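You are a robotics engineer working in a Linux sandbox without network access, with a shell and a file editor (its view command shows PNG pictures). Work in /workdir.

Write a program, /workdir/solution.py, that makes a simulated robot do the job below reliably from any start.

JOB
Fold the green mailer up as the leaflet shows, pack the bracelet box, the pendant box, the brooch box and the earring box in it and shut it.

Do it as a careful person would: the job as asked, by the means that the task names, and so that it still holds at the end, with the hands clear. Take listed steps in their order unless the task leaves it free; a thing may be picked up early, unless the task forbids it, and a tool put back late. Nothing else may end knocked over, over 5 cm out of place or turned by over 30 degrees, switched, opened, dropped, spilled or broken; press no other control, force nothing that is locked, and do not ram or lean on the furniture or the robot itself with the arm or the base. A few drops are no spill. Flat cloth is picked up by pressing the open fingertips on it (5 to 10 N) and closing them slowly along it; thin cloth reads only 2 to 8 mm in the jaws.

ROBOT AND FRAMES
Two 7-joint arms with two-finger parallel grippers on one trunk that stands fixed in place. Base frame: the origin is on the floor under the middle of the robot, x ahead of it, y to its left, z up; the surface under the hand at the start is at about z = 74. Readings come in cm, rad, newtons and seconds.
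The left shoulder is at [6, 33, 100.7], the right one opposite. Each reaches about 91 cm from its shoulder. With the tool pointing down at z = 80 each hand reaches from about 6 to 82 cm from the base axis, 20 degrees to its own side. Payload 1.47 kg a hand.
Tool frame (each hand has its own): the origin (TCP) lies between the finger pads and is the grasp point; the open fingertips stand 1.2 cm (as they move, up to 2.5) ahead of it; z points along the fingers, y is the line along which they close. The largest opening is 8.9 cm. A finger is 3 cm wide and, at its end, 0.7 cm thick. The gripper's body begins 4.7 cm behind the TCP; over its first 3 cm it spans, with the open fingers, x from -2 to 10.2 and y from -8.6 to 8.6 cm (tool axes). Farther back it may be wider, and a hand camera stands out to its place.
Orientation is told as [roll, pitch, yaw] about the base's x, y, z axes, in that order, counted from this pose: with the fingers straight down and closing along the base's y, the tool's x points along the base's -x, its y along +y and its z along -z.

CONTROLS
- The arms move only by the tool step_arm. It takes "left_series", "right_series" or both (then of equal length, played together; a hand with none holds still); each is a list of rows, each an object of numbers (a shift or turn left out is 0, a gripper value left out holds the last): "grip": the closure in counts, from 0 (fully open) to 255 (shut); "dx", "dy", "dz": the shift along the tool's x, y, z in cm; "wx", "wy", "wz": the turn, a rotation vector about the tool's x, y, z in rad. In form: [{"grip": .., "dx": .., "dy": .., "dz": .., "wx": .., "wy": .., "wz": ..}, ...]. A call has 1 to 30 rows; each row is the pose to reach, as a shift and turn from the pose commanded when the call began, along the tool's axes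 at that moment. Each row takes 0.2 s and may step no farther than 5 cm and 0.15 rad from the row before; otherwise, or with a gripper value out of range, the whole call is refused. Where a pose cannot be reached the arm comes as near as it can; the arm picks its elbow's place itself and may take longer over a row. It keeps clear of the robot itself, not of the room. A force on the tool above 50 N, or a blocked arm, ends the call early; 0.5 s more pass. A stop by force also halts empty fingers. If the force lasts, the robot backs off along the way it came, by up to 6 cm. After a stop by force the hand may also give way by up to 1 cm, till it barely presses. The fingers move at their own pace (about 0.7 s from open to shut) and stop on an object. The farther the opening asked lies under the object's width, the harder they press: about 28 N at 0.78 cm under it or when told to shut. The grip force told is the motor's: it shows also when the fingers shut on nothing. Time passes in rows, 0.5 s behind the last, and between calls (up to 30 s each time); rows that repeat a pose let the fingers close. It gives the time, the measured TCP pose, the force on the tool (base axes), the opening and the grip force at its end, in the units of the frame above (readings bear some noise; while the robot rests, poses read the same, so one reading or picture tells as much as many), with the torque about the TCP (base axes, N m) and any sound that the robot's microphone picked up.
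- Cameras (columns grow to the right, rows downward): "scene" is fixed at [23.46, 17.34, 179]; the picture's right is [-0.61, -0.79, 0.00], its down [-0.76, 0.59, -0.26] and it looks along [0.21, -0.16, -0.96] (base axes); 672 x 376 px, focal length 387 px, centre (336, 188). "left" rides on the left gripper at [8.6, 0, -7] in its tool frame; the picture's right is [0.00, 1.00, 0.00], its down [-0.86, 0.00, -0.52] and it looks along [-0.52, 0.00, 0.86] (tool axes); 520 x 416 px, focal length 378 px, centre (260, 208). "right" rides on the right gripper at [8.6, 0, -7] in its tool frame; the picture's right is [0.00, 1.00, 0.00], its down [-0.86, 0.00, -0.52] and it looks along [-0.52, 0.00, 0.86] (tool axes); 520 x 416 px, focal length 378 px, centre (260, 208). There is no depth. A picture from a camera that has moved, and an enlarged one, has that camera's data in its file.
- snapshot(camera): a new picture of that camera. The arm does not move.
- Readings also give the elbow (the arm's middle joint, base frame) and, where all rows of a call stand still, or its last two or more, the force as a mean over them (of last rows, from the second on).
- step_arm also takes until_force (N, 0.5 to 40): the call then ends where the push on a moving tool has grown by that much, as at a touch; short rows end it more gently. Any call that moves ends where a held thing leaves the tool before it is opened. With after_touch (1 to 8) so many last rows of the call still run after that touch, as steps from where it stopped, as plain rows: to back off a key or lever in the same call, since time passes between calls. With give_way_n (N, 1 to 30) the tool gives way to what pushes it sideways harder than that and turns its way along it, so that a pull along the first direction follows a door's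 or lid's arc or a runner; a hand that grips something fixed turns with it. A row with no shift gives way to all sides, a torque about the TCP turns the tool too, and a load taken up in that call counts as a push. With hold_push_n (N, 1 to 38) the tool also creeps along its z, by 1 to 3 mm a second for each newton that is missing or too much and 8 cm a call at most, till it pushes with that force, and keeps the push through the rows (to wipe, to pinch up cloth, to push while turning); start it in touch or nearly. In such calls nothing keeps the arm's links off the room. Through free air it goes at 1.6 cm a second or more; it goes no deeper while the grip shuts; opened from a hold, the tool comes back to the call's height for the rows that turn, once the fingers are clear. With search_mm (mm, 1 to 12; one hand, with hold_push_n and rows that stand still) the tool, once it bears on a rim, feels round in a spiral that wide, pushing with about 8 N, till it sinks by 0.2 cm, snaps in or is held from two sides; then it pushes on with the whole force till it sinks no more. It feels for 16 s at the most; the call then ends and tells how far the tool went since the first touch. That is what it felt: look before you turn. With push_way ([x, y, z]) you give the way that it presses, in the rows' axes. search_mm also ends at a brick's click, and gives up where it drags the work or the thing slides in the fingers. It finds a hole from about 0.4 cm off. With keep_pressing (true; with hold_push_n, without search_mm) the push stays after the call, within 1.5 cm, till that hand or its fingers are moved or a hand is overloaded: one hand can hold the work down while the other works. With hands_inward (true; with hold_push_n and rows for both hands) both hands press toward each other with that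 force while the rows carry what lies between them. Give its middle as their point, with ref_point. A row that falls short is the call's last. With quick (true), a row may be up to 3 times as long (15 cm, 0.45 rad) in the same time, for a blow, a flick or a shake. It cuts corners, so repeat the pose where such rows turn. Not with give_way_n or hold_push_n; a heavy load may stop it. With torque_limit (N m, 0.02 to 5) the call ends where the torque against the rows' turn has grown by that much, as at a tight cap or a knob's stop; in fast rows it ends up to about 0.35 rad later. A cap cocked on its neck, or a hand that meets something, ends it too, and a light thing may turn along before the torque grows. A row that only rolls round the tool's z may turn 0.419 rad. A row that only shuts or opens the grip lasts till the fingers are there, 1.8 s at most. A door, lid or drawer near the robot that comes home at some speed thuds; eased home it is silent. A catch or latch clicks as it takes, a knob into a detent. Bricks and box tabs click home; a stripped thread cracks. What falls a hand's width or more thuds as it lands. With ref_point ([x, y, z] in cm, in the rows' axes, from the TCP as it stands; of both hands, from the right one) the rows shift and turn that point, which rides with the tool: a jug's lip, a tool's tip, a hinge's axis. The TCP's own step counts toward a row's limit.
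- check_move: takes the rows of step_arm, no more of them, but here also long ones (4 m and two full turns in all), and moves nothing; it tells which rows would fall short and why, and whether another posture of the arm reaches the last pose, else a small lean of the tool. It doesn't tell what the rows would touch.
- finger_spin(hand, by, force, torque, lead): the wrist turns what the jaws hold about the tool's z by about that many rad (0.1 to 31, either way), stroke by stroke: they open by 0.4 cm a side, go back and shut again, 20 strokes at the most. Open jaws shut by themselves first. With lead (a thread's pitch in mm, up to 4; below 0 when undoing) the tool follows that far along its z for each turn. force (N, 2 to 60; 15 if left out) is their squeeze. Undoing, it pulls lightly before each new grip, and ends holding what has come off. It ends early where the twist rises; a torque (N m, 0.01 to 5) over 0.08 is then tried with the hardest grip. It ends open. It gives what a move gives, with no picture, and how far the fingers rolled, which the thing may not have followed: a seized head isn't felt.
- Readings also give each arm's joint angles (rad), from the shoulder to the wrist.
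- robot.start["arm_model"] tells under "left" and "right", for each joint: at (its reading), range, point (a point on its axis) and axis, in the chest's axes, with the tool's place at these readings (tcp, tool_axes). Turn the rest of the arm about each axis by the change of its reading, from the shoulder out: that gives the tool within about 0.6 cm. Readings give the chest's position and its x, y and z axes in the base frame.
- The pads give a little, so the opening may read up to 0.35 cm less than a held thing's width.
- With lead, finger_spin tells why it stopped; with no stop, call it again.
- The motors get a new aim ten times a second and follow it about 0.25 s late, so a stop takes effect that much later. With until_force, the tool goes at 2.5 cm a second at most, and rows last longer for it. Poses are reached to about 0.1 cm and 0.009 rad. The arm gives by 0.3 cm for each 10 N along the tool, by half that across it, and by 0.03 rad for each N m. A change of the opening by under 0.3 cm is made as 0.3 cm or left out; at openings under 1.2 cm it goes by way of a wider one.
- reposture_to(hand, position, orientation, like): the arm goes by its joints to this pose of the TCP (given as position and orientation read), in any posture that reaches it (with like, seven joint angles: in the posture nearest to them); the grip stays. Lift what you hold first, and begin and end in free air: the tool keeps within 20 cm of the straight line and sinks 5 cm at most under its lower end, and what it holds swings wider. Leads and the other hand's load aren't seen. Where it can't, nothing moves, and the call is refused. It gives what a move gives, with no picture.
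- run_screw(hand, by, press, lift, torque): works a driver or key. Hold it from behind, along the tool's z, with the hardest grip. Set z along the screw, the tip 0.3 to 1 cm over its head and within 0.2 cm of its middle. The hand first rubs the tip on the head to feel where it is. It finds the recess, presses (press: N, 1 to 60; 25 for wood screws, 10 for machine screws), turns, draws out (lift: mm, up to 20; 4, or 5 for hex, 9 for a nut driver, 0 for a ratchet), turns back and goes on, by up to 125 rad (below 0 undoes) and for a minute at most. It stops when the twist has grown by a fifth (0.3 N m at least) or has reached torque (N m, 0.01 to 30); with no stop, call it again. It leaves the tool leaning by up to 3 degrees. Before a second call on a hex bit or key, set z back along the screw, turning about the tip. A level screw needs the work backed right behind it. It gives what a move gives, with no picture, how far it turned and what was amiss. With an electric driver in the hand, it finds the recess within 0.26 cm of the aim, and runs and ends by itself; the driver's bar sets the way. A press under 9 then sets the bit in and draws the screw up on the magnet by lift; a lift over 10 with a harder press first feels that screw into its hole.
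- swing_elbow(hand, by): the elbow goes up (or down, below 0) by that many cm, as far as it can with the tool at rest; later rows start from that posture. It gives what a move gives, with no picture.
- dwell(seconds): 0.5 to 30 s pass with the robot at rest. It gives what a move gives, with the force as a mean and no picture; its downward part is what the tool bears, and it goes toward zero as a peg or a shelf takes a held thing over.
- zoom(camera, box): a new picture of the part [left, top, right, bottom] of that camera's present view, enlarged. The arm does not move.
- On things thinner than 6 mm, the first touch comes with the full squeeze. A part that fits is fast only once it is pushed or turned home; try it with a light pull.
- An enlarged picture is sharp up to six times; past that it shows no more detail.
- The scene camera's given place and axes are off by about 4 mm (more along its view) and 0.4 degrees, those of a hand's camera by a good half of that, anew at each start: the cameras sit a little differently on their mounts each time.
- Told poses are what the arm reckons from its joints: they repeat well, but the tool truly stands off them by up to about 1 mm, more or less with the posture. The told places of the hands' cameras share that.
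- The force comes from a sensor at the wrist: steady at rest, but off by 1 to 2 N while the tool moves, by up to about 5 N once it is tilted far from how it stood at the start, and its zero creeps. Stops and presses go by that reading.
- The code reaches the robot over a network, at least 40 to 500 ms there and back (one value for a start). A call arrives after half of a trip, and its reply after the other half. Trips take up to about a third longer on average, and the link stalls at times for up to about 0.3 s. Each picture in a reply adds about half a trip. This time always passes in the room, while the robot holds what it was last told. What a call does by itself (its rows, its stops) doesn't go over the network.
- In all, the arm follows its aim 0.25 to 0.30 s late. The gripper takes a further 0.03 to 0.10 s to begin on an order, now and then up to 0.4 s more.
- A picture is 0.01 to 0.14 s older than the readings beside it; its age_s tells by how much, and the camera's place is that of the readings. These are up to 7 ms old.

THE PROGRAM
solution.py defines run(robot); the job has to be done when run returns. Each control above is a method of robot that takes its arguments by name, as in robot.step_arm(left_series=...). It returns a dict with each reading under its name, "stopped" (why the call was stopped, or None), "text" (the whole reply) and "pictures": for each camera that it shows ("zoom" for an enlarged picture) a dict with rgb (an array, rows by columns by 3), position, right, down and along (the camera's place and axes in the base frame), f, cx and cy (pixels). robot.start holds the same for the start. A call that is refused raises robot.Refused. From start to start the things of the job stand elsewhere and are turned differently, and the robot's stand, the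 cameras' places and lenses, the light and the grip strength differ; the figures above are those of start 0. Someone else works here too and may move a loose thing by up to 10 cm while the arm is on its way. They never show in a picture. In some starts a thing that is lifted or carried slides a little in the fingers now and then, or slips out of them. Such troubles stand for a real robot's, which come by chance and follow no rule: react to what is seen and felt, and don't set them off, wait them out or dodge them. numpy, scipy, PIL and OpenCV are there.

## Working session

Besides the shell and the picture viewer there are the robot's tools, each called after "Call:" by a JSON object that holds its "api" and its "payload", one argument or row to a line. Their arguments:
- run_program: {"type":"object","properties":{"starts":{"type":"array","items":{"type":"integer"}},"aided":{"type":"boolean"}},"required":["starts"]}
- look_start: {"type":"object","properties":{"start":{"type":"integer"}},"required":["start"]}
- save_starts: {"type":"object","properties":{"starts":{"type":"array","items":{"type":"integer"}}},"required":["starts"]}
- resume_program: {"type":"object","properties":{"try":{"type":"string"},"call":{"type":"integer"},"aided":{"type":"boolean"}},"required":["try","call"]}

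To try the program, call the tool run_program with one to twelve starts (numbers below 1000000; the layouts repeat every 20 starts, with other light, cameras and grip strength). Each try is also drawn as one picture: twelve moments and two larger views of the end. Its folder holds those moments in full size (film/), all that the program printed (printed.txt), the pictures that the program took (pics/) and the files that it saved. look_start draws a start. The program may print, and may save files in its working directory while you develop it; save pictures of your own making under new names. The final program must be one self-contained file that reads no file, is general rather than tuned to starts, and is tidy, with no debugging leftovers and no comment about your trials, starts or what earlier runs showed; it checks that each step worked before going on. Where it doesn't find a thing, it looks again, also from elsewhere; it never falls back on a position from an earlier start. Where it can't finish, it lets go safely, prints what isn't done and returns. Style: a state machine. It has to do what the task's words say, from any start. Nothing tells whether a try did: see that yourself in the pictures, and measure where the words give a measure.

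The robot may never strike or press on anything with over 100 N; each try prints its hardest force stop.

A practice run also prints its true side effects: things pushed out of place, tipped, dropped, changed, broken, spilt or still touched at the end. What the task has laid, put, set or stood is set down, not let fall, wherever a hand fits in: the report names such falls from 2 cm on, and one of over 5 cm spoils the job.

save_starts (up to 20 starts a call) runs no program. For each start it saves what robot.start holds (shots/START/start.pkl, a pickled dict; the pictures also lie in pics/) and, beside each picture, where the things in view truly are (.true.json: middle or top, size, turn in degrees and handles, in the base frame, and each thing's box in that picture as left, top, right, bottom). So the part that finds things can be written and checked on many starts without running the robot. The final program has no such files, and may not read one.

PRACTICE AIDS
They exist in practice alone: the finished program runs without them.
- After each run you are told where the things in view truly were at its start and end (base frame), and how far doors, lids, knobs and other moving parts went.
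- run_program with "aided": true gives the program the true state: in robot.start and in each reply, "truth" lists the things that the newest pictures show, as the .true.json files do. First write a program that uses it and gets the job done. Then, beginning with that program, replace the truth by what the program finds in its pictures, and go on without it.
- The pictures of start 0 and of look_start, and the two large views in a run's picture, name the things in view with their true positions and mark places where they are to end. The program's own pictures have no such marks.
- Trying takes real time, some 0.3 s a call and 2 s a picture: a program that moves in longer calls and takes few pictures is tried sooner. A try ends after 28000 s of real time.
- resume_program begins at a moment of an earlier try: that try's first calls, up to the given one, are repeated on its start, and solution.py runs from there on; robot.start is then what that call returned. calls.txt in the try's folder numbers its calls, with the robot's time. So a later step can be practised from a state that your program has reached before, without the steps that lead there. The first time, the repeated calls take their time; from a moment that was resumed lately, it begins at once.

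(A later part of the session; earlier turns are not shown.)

View /tmp/packed.png

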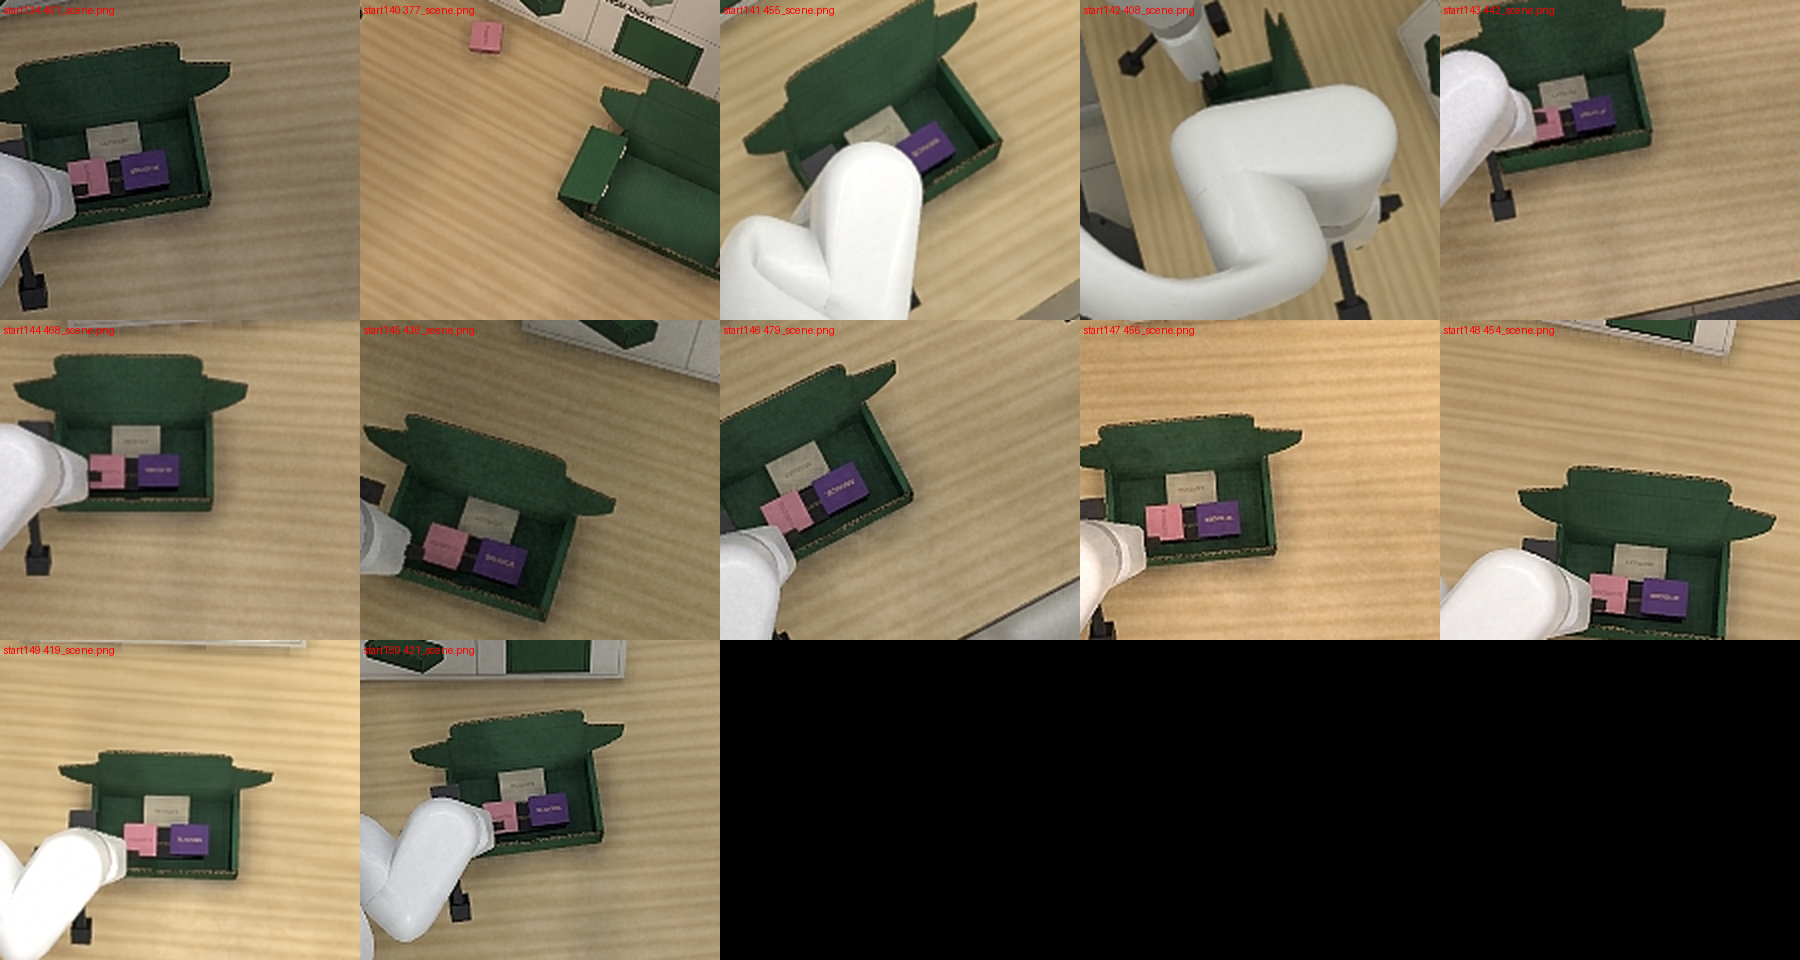

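View /workdir/runs/098_start140/film.png

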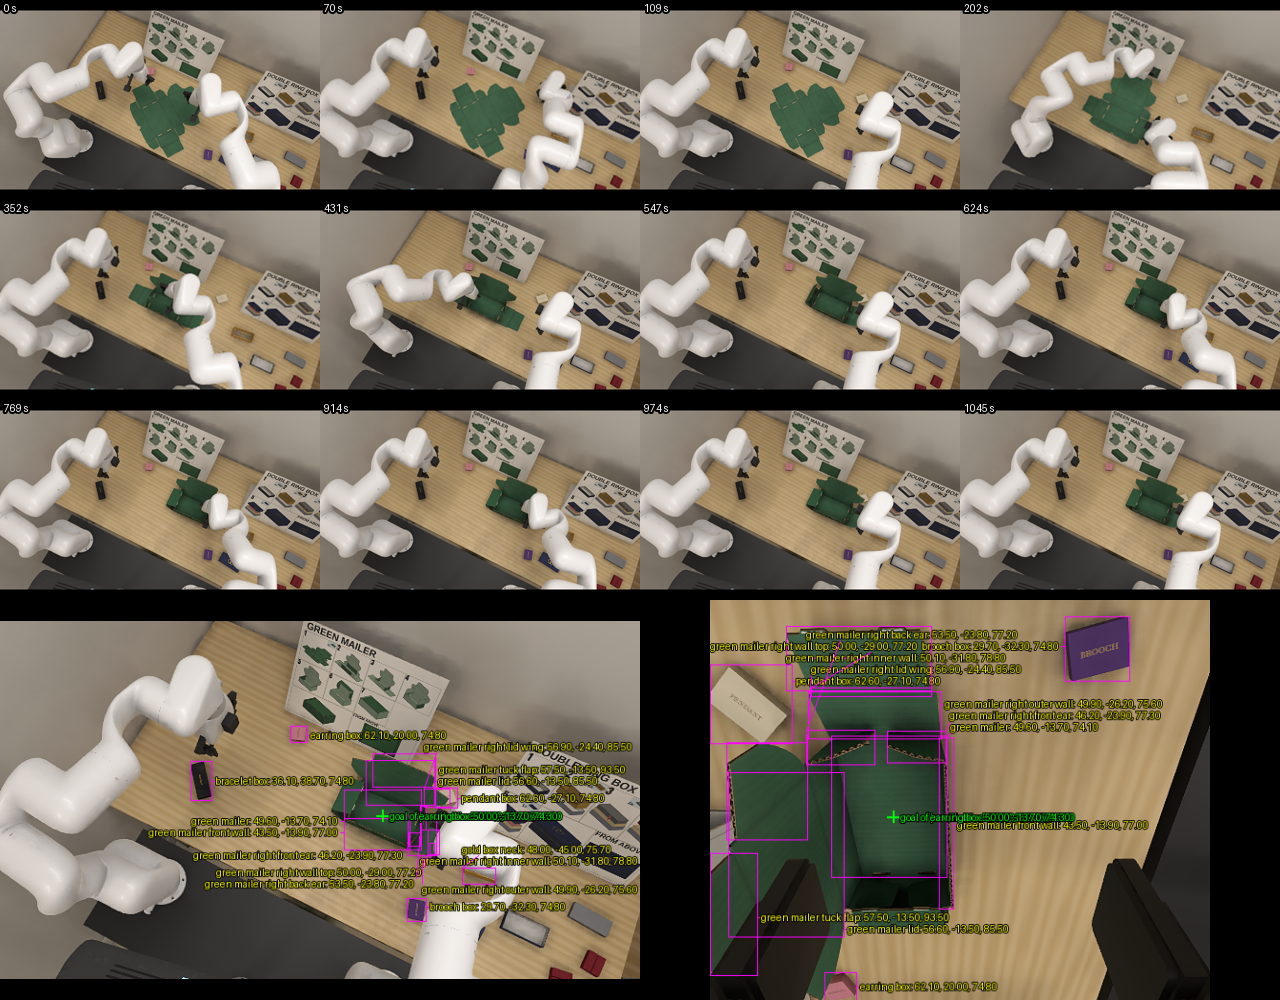

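```bash
cd /workdir && ls && wc -l src/*.py solution.py
```

```text
data
ed.py
ev.sh
fin.py
ikchk.py
lg.sh
mk.sh
mont.py
off.py
pics
runs
sheet.py
shots
sim.py
solution.py
solution_086.py
src
src_v1
src_v10
src_v2
src_v3
src_v4
src_v5
src_v6
src_v7
src_v8
src_v9
start0
sub.py
t1.py
t10.py
t11.py
t12.py
t13.py
t14.py
t15.py
t16.py
t17.py
t18.py
t19.py
t2.py
t20.py
t21.py
t22.py
t23.py
t24.py
t25.py
t26.py
t27.py
t28.py
t29.py
t3.py
t30.py
t31.py
t32.py
t33.py
t4.py
t40.py
t41.py
t42.py
t43.py
t44.py
t45.py
t46.py
t47.py
t48.py
t49.py
t5.py
t6.py
t7.py
t8.py
t9.py
tr.sh
tt.sh
v
viz.py
x_exp.py
x_once.py
     1 src/arms_saved.py
   128 src/dev.py
    13 src/e1.py
    22 src/e2.py
    41 src/e3.py
    17 src/e4.py
    14 src/e5.py
     8 src/e6.py
     2 src/e7.py
     5 src/e8.py
    23 src/e9.py
   111 src/lib0.py
   460 src/p1_geometry.py
   249 src/p2_rig.py
   373 src/p3_sight.py
   380 src/p4_fold.py
   114 src/p5_lid.py
   244 src/p6_pack.py
   261 src/p7_job.py
     2 src/x_cross.py
    11 src/x_drop.py
    13 src/x_exp.py
    18 src/x_rake.py
  2081 solution.py
  4591 total
```

```bash
cd /workdir && cat src/p4*.py
```

```text
# ----------------------------------------------------------------------------- folding

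def tilted(back=0.0, left=0.0, roll=0.0):
    """A turn of the upright hand: rolled about itself, its top leaning to the left and toward the lid."""
    return rot_y(back) @ rot_x(-left) @ rot_z(roll)


def span(first, last, pitch):
    return np.linspace(first, last, math.ceil(abs(last - first) / pitch) + 1)


SIDES_AND_ROLLS = [(side, roll * side) for roll in (-1, 1) for side in (1, -1)]


class Folder:
    """The moves that fold the mailer. self.mailer tells where it is believed to lie."""

    def __init__(self, rig, sight):
        self.rig, self.sight, self.mailer, self.roll = rig, sight, None, 1

    def local(self, hand, feature):
        return self.mailer.local(self.rig.pose(hand).point(feature))

    def shift(self, hand, *shifts, step=2.0):
        """Moves a hand from where it truly is by shifts in the mailer's frame."""
        self.rig.sync(hand)
        places = np.cumsum(shifts, axis=0) @ self.mailer.axes.T
        self.rig.go(hand, *[self.rig.aims[hand].moved(p) for p in places], step=step)
        self.rig.sync(hand)

    def come_first(self, hand, pose, gap):
        """Brings a hand over the mailer while nothing holds that, and looks whether it is still there."""
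        self.rig.come(hand, pose, gap)
        self.sight.confirm(self.mailer, hand)

    def hold_down(self, hand, pose, force, gap=4.0):
        """Presses the mailer onto the table and keeps it so."""
        self.come_first(hand, pose, gap)
        self.rig.go(hand, pose.moved(UP * 2), pose.moved(UP * 0.6), step=1.5)
        self.rig.push(hand, force, -UP, keep_pressing=True)

    def let_up(self, hand):
        self.shift(hand, UP * 1.5, step=0.5)
        self.rig.retire(hand)

    def pinch(self, hand, what, least=0.15, most=0.8):
        self.rig.grip(hand, SHUT)
        if not least < self.rig.width(hand) < most:
            raise Trouble(f"the fingers read {self.rig.width(hand):.2f} cm on {what}")

    def draw_to(self, hand, goal):
        """Slides the mailer, which the hand grips, to another place."""
        pose, turn = self.rig.aims[hand], goal.axes @ self.mailer.axes.T
        self.rig.go(hand, Pose(goal.world(self.mailer.local(pose.p)), turn @ pose.axes, pose.grip), step=1.5, turn=0.07)
        self.mailer = self.mailer.placed(*goal.origin[:2], goal.yaw)

    # The back crease is broken in from the front: the base is swung up while the back wall is held flat.

    def swung(self, side, angle, radius, lean, grip=OPEN, finger=1, off=0.0):
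        """The lifting hand at the front wall while the base is swung up by an angle."""
        place = (WALL_X - radius * cos(angle) + off * sin(angle), 3.5 * side, radius * sin(angle) + off * cos(angle))
        return self.mailer.pose(place, tilted(-lean, 0, 90 * self.roll), grip, pad_edge(grip, finger * self.roll))

    def carrying(self, mailer, side, base=0.0, wall=70.0):
        """The hand that holds the front wall, with the base swung up by an angle."""
        hinge = vec(WALL_X - 2 * WALL_X * cos(base), 3.5 * side, 0.15 + 0.3 * cos(base) + 2 * WALL_X * sin(base))
        return mailer.pose(hinge + 2.7 * vec(-cos(wall), 0, sin(wall)), tilted(wall - 90, 0, 90 * self.roll), SHUT)

    def swing_paths(self, option, goal):
        side, self.roll = option
        hold = self.mailer.pose((8.4, side, 0.6), tilted(0, -47 * side, 180), SHUT)
        rows = ((0, 18, 3.5), (32, 17, 3.5), (24, 21.5, 3.5), (22, 21, 20), (0, 17, 20), (45, 17, 20), (70, 14, 20), (80, 14, 10))
        carry = [self.carrying(self.mailer, side, 45), self.carrying(self.mailer, side), self.carrying(goal, side),
                 self.carrying(goal.shifted(-3, 0), side, wall=58).moved(UP * 4)]
        return {HAND[-side]: [hold], HAND[side]: [self.swung(side, *row) for row in rows] + carry}

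    def lift_edge(self, hand, first, last, force):
        """Takes the front edge up along its arc by the friction of a pad that is pushed against it."""
        outward, angles = -self.mailer.axes[:, 0], span(first, last, 32)
        for start, end in zip(angles, angles[1:]):
            pose, middle = self.rig.aims[hand], (start + end) / 2
            arc = [pose.moved(17.2 * (outward * (cos(a) - cos(start)) + UP * (sin(a) - sin(start))))
                   for a in span(start, end, 2.2)[1:]]
            self.rig.push(hand, force, -outward * cos(middle) - UP * sin(middle), arc)

    def lift_base(self, side):
        """Lifts the front edge far enough to leave it standing off the table."""
        rig, hand, inward = self.rig, HAND[side], self.mailer.axes[:, 0]
        rig.come(hand, self.swung(side, 0, 17.9, 3.5), 0.7)
        rig.go(hand, self.swung(side, 0, 17.9, 3.5, off=-0.08), step=0.3)
        rig.push(hand, 10, inward, rows=10)
        miss = self.local(hand, pad_edge(OPEN, self.roll))[0] + 11.52
        if abs(miss) > 0.8:
            raise Trouble("the finger has missed the mailer's front edge")
        self.mailer = self.mailer.shifted(miss, 0)
        self.lift_edge(hand, 0, 32, 10)
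        self.shift(hand, vec(-5, 0, 0))

    def scoop_front_wall(self, side):
        """Takes the raised edge on a pad, swings the base up and grips the front wall."""
        rig, hand, inward = self.rig, HAND[side], self.mailer.axes[:, 0]
        rig.go(hand, self.swung(side, 22, 21, 20), self.swung(side, 0, 18, 20, off=2.5))
        rig.go(hand, self.swung(side, 0, 17.8, 20, off=0.42), step=0.6)
        rig.push(hand, 4, inward, rows=12)
        self.lift_edge(hand, 7, 47, 4)
        rig.go(hand, self.swung(side, 55, 14.8, 20), self.swung(side, 63, 14.3, 20), self.swung(side, 70, 14, 20), step=1.2)
        rig.go(hand, *[self.swung(side, 70, 14, 20, grip) for grip in (50, 100, 150, 200, 230, SHUT)])
        self.pinch(hand, "the front wall")

    def lay_and_square(self, side, goal):
        """Lays the base down again, draws the mailer to its working place and lets go."""
        rig, hand = self.rig, HAND[side]
        rig.go(hand, *[self.carrying(self.mailer, side, a) for a in span(52, 0, 7)])
        rig.go(hand, *[self.carrying(self.mailer.towards(goal, t), side) for t in span(0, 1, 0.07)])
        self.mailer = self.mailer.towards(goal, 1)
        rig.go(hand, self.carrying(goal, side, wall=58))
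        rig.go(hand, *[goal.pose((-7.3 - 0.5 * k, 3.5 * side, 2.6 - 0.3 * k), tilted(-32, 0, 90 * self.roll), grip,
                                 pad_edge(grip, self.roll)) for k, grip in enumerate((230, 190, 150, 110, 70))])
        self.shift(hand, vec(-2.5, 0, -0.3), vec(-0.5, 0, 4))
        rig.retire(hand)

    def break_back_crease(self, goal):
        rig = self.rig
        option = rig.choose(SIDES_AND_ROLLS, lambda o: self.swing_paths(o, goal))
        side = option[0]
        self.hold_down(HAND[-side], self.swing_paths(option, goal)[HAND[-side]][0], 28)
        self.lift_base(side)
        self.scoop_front_wall(side)
        rig.go(HAND[side], *[self.swung(side, a, 14, 90 - a, SHUT, 0, 0.15) for a in (74, 78, 82, 76, 70)],
               *[self.carrying(self.mailer, side, a) for a in (64, 58)])
        self.let_up(HAND[-side])
        self.lay_and_square(side, goal)

    # A crease springs back by about 60 degrees, so the long walls are folded that far past upright.

    def on_wall(self, end, y, angle, radius, back, left=0.0):
        """The shut hand with an edge of its tip on the outside of the front (-1) or back (1) wall."""
        place = (end * (WALL_X + radius * cos(angle) + 0.15 * sin(angle)), y, 0.15 + radius * sin(angle) - 0.15 * cos(angle))
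        return self.mailer.pose(place, tilted(back, left, 90 * self.roll), SHUT, self.pressing_edge(end))

    def pressing_edge(self, end):
        return vec(0, end * self.roll * 0.7, tip_ahead(SHUT))

    def press_wall(self, hand, end, y, back, angle):
        """Presses a wall that is folded far over on, until its measured angle is the one asked."""
        rig, aim, reached = self.rig, 133.0, 133.0
        for _ in range(7):
            aim += min(10.0, angle - reached + 0.5)
            rig.go(hand, self.on_wall(end, y, aim, 5.1, back), step=0.3)
            x, _, z = self.local(hand, self.pressing_edge(end))
            reached = math.degrees(math.atan2(z - 0.15, end * x - WALL_X)) - 1.5
            if reached > angle - 0.7 or np.linalg.norm(rig.force(hand)) > 34:
                break
        rig.go(hand, *[self.on_wall(end, y, a, 5.1, back) for a in span(aim, 130, 5)])

    def on_flap(self, side, grip=20):
        return self.mailer.pose((0, 17.4 * side, CARD + 0.3), tilted(0, 14 * side, -90 * side), grip)

    def rock_onto_base(self):
        """Tips a mailer that has come to rest on its lid back onto its base."""
        side = self.rig.choose((-1, 1), lambda s: {HAND[s]: [self.on_flap(s, SHUT)]})
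        self.hold_down(HAND[side], self.on_flap(side, SHUT), 10, 7)
        self.mailer = self.mailer.folded({"base": 0.0})
        self.let_up(HAND[side])

    def back_wall_path(self, option):
        """From behind the tuck flap's edge up and over, then down the lid to the back wall."""
        side, self.roll, lean = option

        def at(angle, radius):
            back, left = np.interp(angle, (60, 130), (-8, 8)), np.interp(angle, (50, 100), (lean * side, 0))
            return self.on_wall(1, -2.0 * side, angle, radius, back, left).moved(UP * np.interp(angle, (25, 60, 68), (-2.3, -1.3, 0)))
        start = min(self.mailer.folds["back"], 60)
        path = [at(start, 23.8).moved(UP * -1.3)]
        path += [at(a, np.interp(a, (60, 68, 90), (22.2, 20.6, 19.5))) for a in span(start + 5, 133, 6)]
        return path + [at(133, r) for r in (15, 10, 5.1)]

    def raise_back_wall(self, angle):
        rig = self.rig
        option = rig.choose([(*o, lean) for lean in (0, 20, 38) for o in SIDES_AND_ROLLS],
                            lambda o: {HAND[-o[0]]: [self.on_flap(-o[0])], HAND[o[0]]: self.back_wall_path(o)[::3]})
        side, hand, path = option[0], HAND[option[0]], self.back_wall_path(option)
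        self.hold_down(HAND[-side], self.on_flap(-side), 36)
        rig.come(hand, path[0])
        rig.go(hand, path[0], step=1.5)
        rig.go(hand, *path[1:-3])
        rig.go(hand, *path[-3:], step=2.5)
        self.press_wall(hand, 1, -2.0 * side, 8, angle)
        rig.go(hand, *path[:-16:-1])
        rig.retire(hand)
        self.let_up(HAND[-side])

    def near_holder(self, side):
        """Where the front wall is pushed: as near the holding hand as the camera allows, lest the mailer spin."""
        return -side * (6.8 if self.roll == -side else 3.5)

    def front_wall_path(self, option):
        side, self.roll = option

        def at(angle, radius=5.1):
            return self.on_wall(-1, self.near_holder(side), angle, radius, np.interp(angle, (40, 110), (-32, -18)))
        return [at(10, 8.5)] + [at(a) for a in span(14, 133, 8)]

    def raise_front_wall(self, angle):
        rig = self.rig
        option = rig.choose(SIDES_AND_ROLLS,
                            lambda o: {HAND[-o[0]]: [self.on_flap(-o[0])], HAND[o[0]]: self.front_wall_path(o)[::4]})
        side, hand, path = option[0], HAND[option[0]], self.front_wall_path(option)
        self.hold_down(HAND[-side], self.on_flap(-side), 36)
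        rig.come(hand, path[0])
        rig.go(hand, *path, step=1.5)
        self.press_wall(hand, -1, self.near_holder(side), -18, angle)
        rig.go(hand, *path[:-9:-1])
        self.shift(hand, vec(-1.5, 0, 0))
        rig.retire(hand)
        self.let_up(HAND[-side])

    def on_front_wall(self, mailer, option, z, width):
        (side, roll), lean = option, self.mailer.folds["front"] - 90
        return mailer.pose((-WALL_X + z * sin(lean), 3.5 * side, z), tilted(lean, 0, 90 * roll), grip_for(width))

    def slide_to(self, goal):
        """Draws the mailer to another place by its upright front wall."""
        rig = self.rig
        option = rig.choose(SIDES_AND_ROLLS, lambda o: {HAND[o[0]]: [self.on_front_wall(m, o, 4, 4) for m in (self.mailer, goal)]})
        hand = HAND[option[0]]
        self.come_first(hand, self.on_front_wall(self.mailer, option, 8, 4), 1)
        rig.go(hand, *[self.on_front_wall(self.mailer, option, 4, width) for width in (4, 2, 1)], step=1.5)
        self.pinch(hand, "the front wall")
        self.draw_to(hand, goal)
        rig.grip(hand, grip_for(3))
        rig.go(hand, self.on_front_wall(goal, option, 8, 3), step=1.5)
        rig.retire(hand)

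    # The ears are pushed at their feet, where the push does not bend the wall that they hang on.

    def on_base(self, side):
        """The shut hand of one side with its tip on the base."""
        return self.mailer.pose((-0.7, 3.0 * side, CARD + 0.25), tilted(-4, 14 * side), SHUT)

    def ear_path(self, end, side):
        def at(a):
            radius = np.interp(a, (30, 90), (4.2, 4.8)) if a <= 90 else 1.9 / sin(a)
            x = WALL_X - radius * sin(a) + 0.15 * cos(a) + (1.45 if a <= 90 else -1.45)
            y = 9.49 + radius * cos(a) + 0.15 * sin(a) + 0.33
            back = np.interp(a, (60, 140), (0, -12)) if end > 0 else 0
            return self.mailer.pose((end * x, side * y, 1.15 - back / 40), tilted(back, 50 * side), SHUT)
        outward = self.mailer.axes[:, 1] * side
        return [at(-65).moved(outward * 5), at(-65)] + [at(a) for a in (*span(-48, 90, 14), *span(110, 150, 10))]

    def fold_ears(self, side):
        rig, hand, outward = self.rig, HAND[side], self.mailer.axes[:, 1] * side
        hold, paths = self.on_base(-side), [self.ear_path(end, side) for end in (-1, 1)]
        rig.choose([0], lambda _: {HAND[-side]: [hold], hand: paths[0][::5] + paths[1][::5]})
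        self.hold_down(HAND[-side], hold, 30, 8)
        rig.come(hand, paths[0][0])
        for path in paths:
            rig.go(hand, path[0].moved(UP * 2), *path[:13], step=1.5)
            rig.go(hand, *path[13:], step=1.0)
            rig.go(hand, path[12], path[12].moved(outward * 8 + UP * 2), step=2.0)
        rig.retire(hand)
        self.let_up(HAND[-side])

    # A side flap is lifted, stood up and rolled over by the inner finger; the outer finger then backs the wall.

    def at_flap(self, side, y, z, lean, width=8.9, back=0.0, finger=1, x=-0.3):
        """The hand at a side flap, placed by the pad of its outer (1) or inner (-1) finger."""
        grip = grip_for(width)
        return self.mailer.pose((x, y * side, z), tilted(back, lean * side), grip, pad_edge(grip, finger * side))

    def raising_path(self, side):
        """From under the flap's edge to the top of the upright outer wall."""
        path = [self.at_flap(side, y, z, 25, x=0) for y, z in ((21.3, 0.5), (21.1, 1.6), (20.5, 2.7), (19.5, 3.7), (18.2, 4.8))]
        return path + [self.at_flap(side, WALL_Y + r * cos(a), 0.15 + r * sin(a), 25, 8.9, -a / 11) for a, r in
                       ((40, 9.0), (52, 8.5), (62, 8.1), (72, 7.8), (81, 7.5), (89, 7.25))]

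    def rolling_path(self, side):
        """The outer finger pushes the flap over; the inner one then takes its place and curls it down."""
        over = ((9.2, 7.3, 25, 8.9), (8.3, 7.2, 23, 8.2), (7.4, 7.0, 21, 6.5), (6.6, 6.8, 19, 4.5), (5.8, 6.9, 16, 2.5),
                (5.8, 6.9, 16, 0), (5.6, 6.9, -5, 0))
        down = ((84, 3.8, 15, 6.0), (86, 3.8, 15, 4.7), (96, 3.8, 12, 4.6), (111, 3.8, 8, 4.4), (127, 4.1, 3, 4.1),
                (142, 4.7, 0, 3.7), (151, 5.4, 0, 3.4), (158, 5.8, 0, 3.0))
        return ([self.at_flap(side, *row, -8) for row in over] + [self.at_flap(side, 5.5, 7.0, -5, w, -8, -1) for w in (2, 4, 6)]
                + [self.at_flap(side, 9.3 - r * sin(a), 6.3 + r * cos(a), lean, w, -8, -1) for a, r, lean, w in down])

    def side_paths(self, side):
        """The raising and the rolling path; both are shorter for a flap that was rolled and has sprung out again."""
        folds = self.mailer.folds
        if folds["top", side] + folds["inner", side] < 60:
            return self.raising_path(side), self.rolling_path(side)
        if folds["outer", side] < 25:
            raise Trouble("the rolled flap lies too low to be taken up")
        start = min(folds["outer", side] - 14, 60)
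        arc = [(start, 6.0), (start, 6.0)] + [(a, 5.0) for a in span(start, 88, 9)]
        return ([self.at_flap(side, WALL_Y + r * cos(a), 0.15 + r * sin(a), 25, 8.9, -a / 11) for a, r in arc],
                self.rolling_path(side)[11:])

    def on_side_wall(self, side, y, z, width, x=-0.3):
        return self.mailer.pose((x, side * y, z), tilted(-8), grip_for(width))

    def pinch_ears(self, side):
        """Takes both ears of one side by their tips, so high that taking them to the floor draws the long walls upright."""
        rig, hand = self.rig, HAND[side]
        lean = 89.7 - np.dot(sorted(self.mailer.folds[wall] for wall in ("front", "back")), (0.3, 0.7))
        z = 0.5 + 5.0 * sin(np.clip(lean, 1, 15))
        self.come_first(hand, self.on_side_wall(side, 9.6, 7.5, 3.6, 0), 1)
        rig.go(hand, *[self.on_side_wall(side, y, z, w, 0.25) for y, w in ((9.6, 3.6), (9.6, 2.4), (9.5, 1.2), (9.45, 0))], step=1.5)
        self.pinch(hand, "the ears")

    def let_go_side(self, side, width):
        self.rig.grip(HAND[side], grip_for(width))
        self.shift(HAND[side], UP * 8)
        self.rig.retire(HAND[side])

    def raise_flap(self, side, path):
        """If the flap lies flat, the hand on the far side lifts the mailer, so that a pad gets under its edge."""
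        rig, hand, outward = self.rig, HAND[side], self.mailer.axes[:, 1] * side
        if self.mailer.folds["outer", side] < 15:
            rig.come(hand, path[0].moved(outward * 2), 1.0)
            rig.move({hand: [path[0].moved(outward * 2)], HAND[-side]: [rig.aims[HAND[-side]].moved(UP * 1.9)]}, step=0.5)
            rig.go(hand, path[0], step=0.7)
            rig.shift(HAND[-side], UP * -1.9, step=0.6)
        else:
            rig.come(hand, path[1].moved(outward * 1.5))
            rig.go(hand, path[1].moved(outward * 1.5), step=1.5)
        rig.go(hand, *path[1:], step=1.0)

    def lock_side(self, side):
        """Squeezes the double wall at its foot, drags it down and presses on its ridge; True if the tabs click."""
        rig, hand = self.rig, HAND[side]
        rig.go(hand, *[self.on_side_wall(side, *row) for row in ((8.95, 0.9, 2.2), (9.3, 1.0, 1.5), (9.5, 1.15, 0), (9.5, 1.2, 0))], step=0.5)
        clicked = rig.heard("click")
        self.pinch(hand, "the side wall", 0.6, 1.4)
        rig.push(hand, 28, -UP)
        clicked |= rig.heard("click")
        rig.grip(hand, grip_for(3))
        clicked |= rig.heard("click")
        rig.go(hand, self.on_side_wall(side, 9.5, 9.5, 3), step=1.5)
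        rig.go(hand, *[self.on_side_wall(side, 9.5, z, 0) for z in (7.8, 6.9)], step=0.6)
        rig.push(hand, 21, -UP)
        clicked |= rig.heard("click")
        rig.go(hand, self.on_side_wall(side, 9.5, 7.8, 0), step=1)
        rig.retire(hand)
        return clicked

    def loosen_flap(self, side):
        """Stands a flap up and lets it sink back; once the other side is finished, the ears would hold it flat."""
        rig, hand = self.rig, HAND[side]
        rig.choose([0], lambda _: {HAND[-side]: [self.on_side_wall(-side, 10, 2, 0)], hand: self.raising_path(side)[::3]})
        self.pinch_ears(-side)
        self.raise_flap(side, self.raising_path(side))
        rig.go(hand, *self.raising_path(side)[:3:-1])
        self.shift(hand, vec(0, 2 * side, 0), UP * 8)
        rig.retire(hand)
        self.let_go_side(-side, 3.6)

    def fold_side(self, side, goal):
        """The far hand takes its ears or its finished wall, draws the mailer to a place and holds it there."""
        rig, holder, finished = self.rig, HAND[-side], self.mailer.folds["top", -side] > 70
        hold = self.on_side_wall(-side, 10, 2, 0)
        rig.choose([0], lambda _: {holder: [hold, hold.moved(goal.origin - self.mailer.origin)]})
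        if finished:
            self.come_first(holder, self.on_side_wall(-side, 9.5, 7.6, 4), 1)
            rig.go(holder, *[self.on_side_wall(-side, 9.5, 2.6, width) for width in (4, 2)], step=1.5)
            self.pinch(holder, "the side wall", 0.6, 1.4)
        else:
            self.pinch_ears(-side)
        self.draw_to(holder, goal)
        raising, rolling = self.side_paths(side)
        rig.choose([0], lambda _: {HAND[side]: raising[::3] + rolling[::4]})
        self.raise_flap(side, raising)
        force = 15 if finished else 20
        rig.push(holder, force, -UP, rows=8 if finished else 20, keep_pressing=True)
        rig.go(HAND[side], *rolling, step=1.0)
        rig.shift(holder, UP * 0.04 * force)  # Ears that are pressed down make the long walls jam the inner wall.
        clicked = self.lock_side(side)
        self.let_go_side(-side, 3.4)
        return clicked
```

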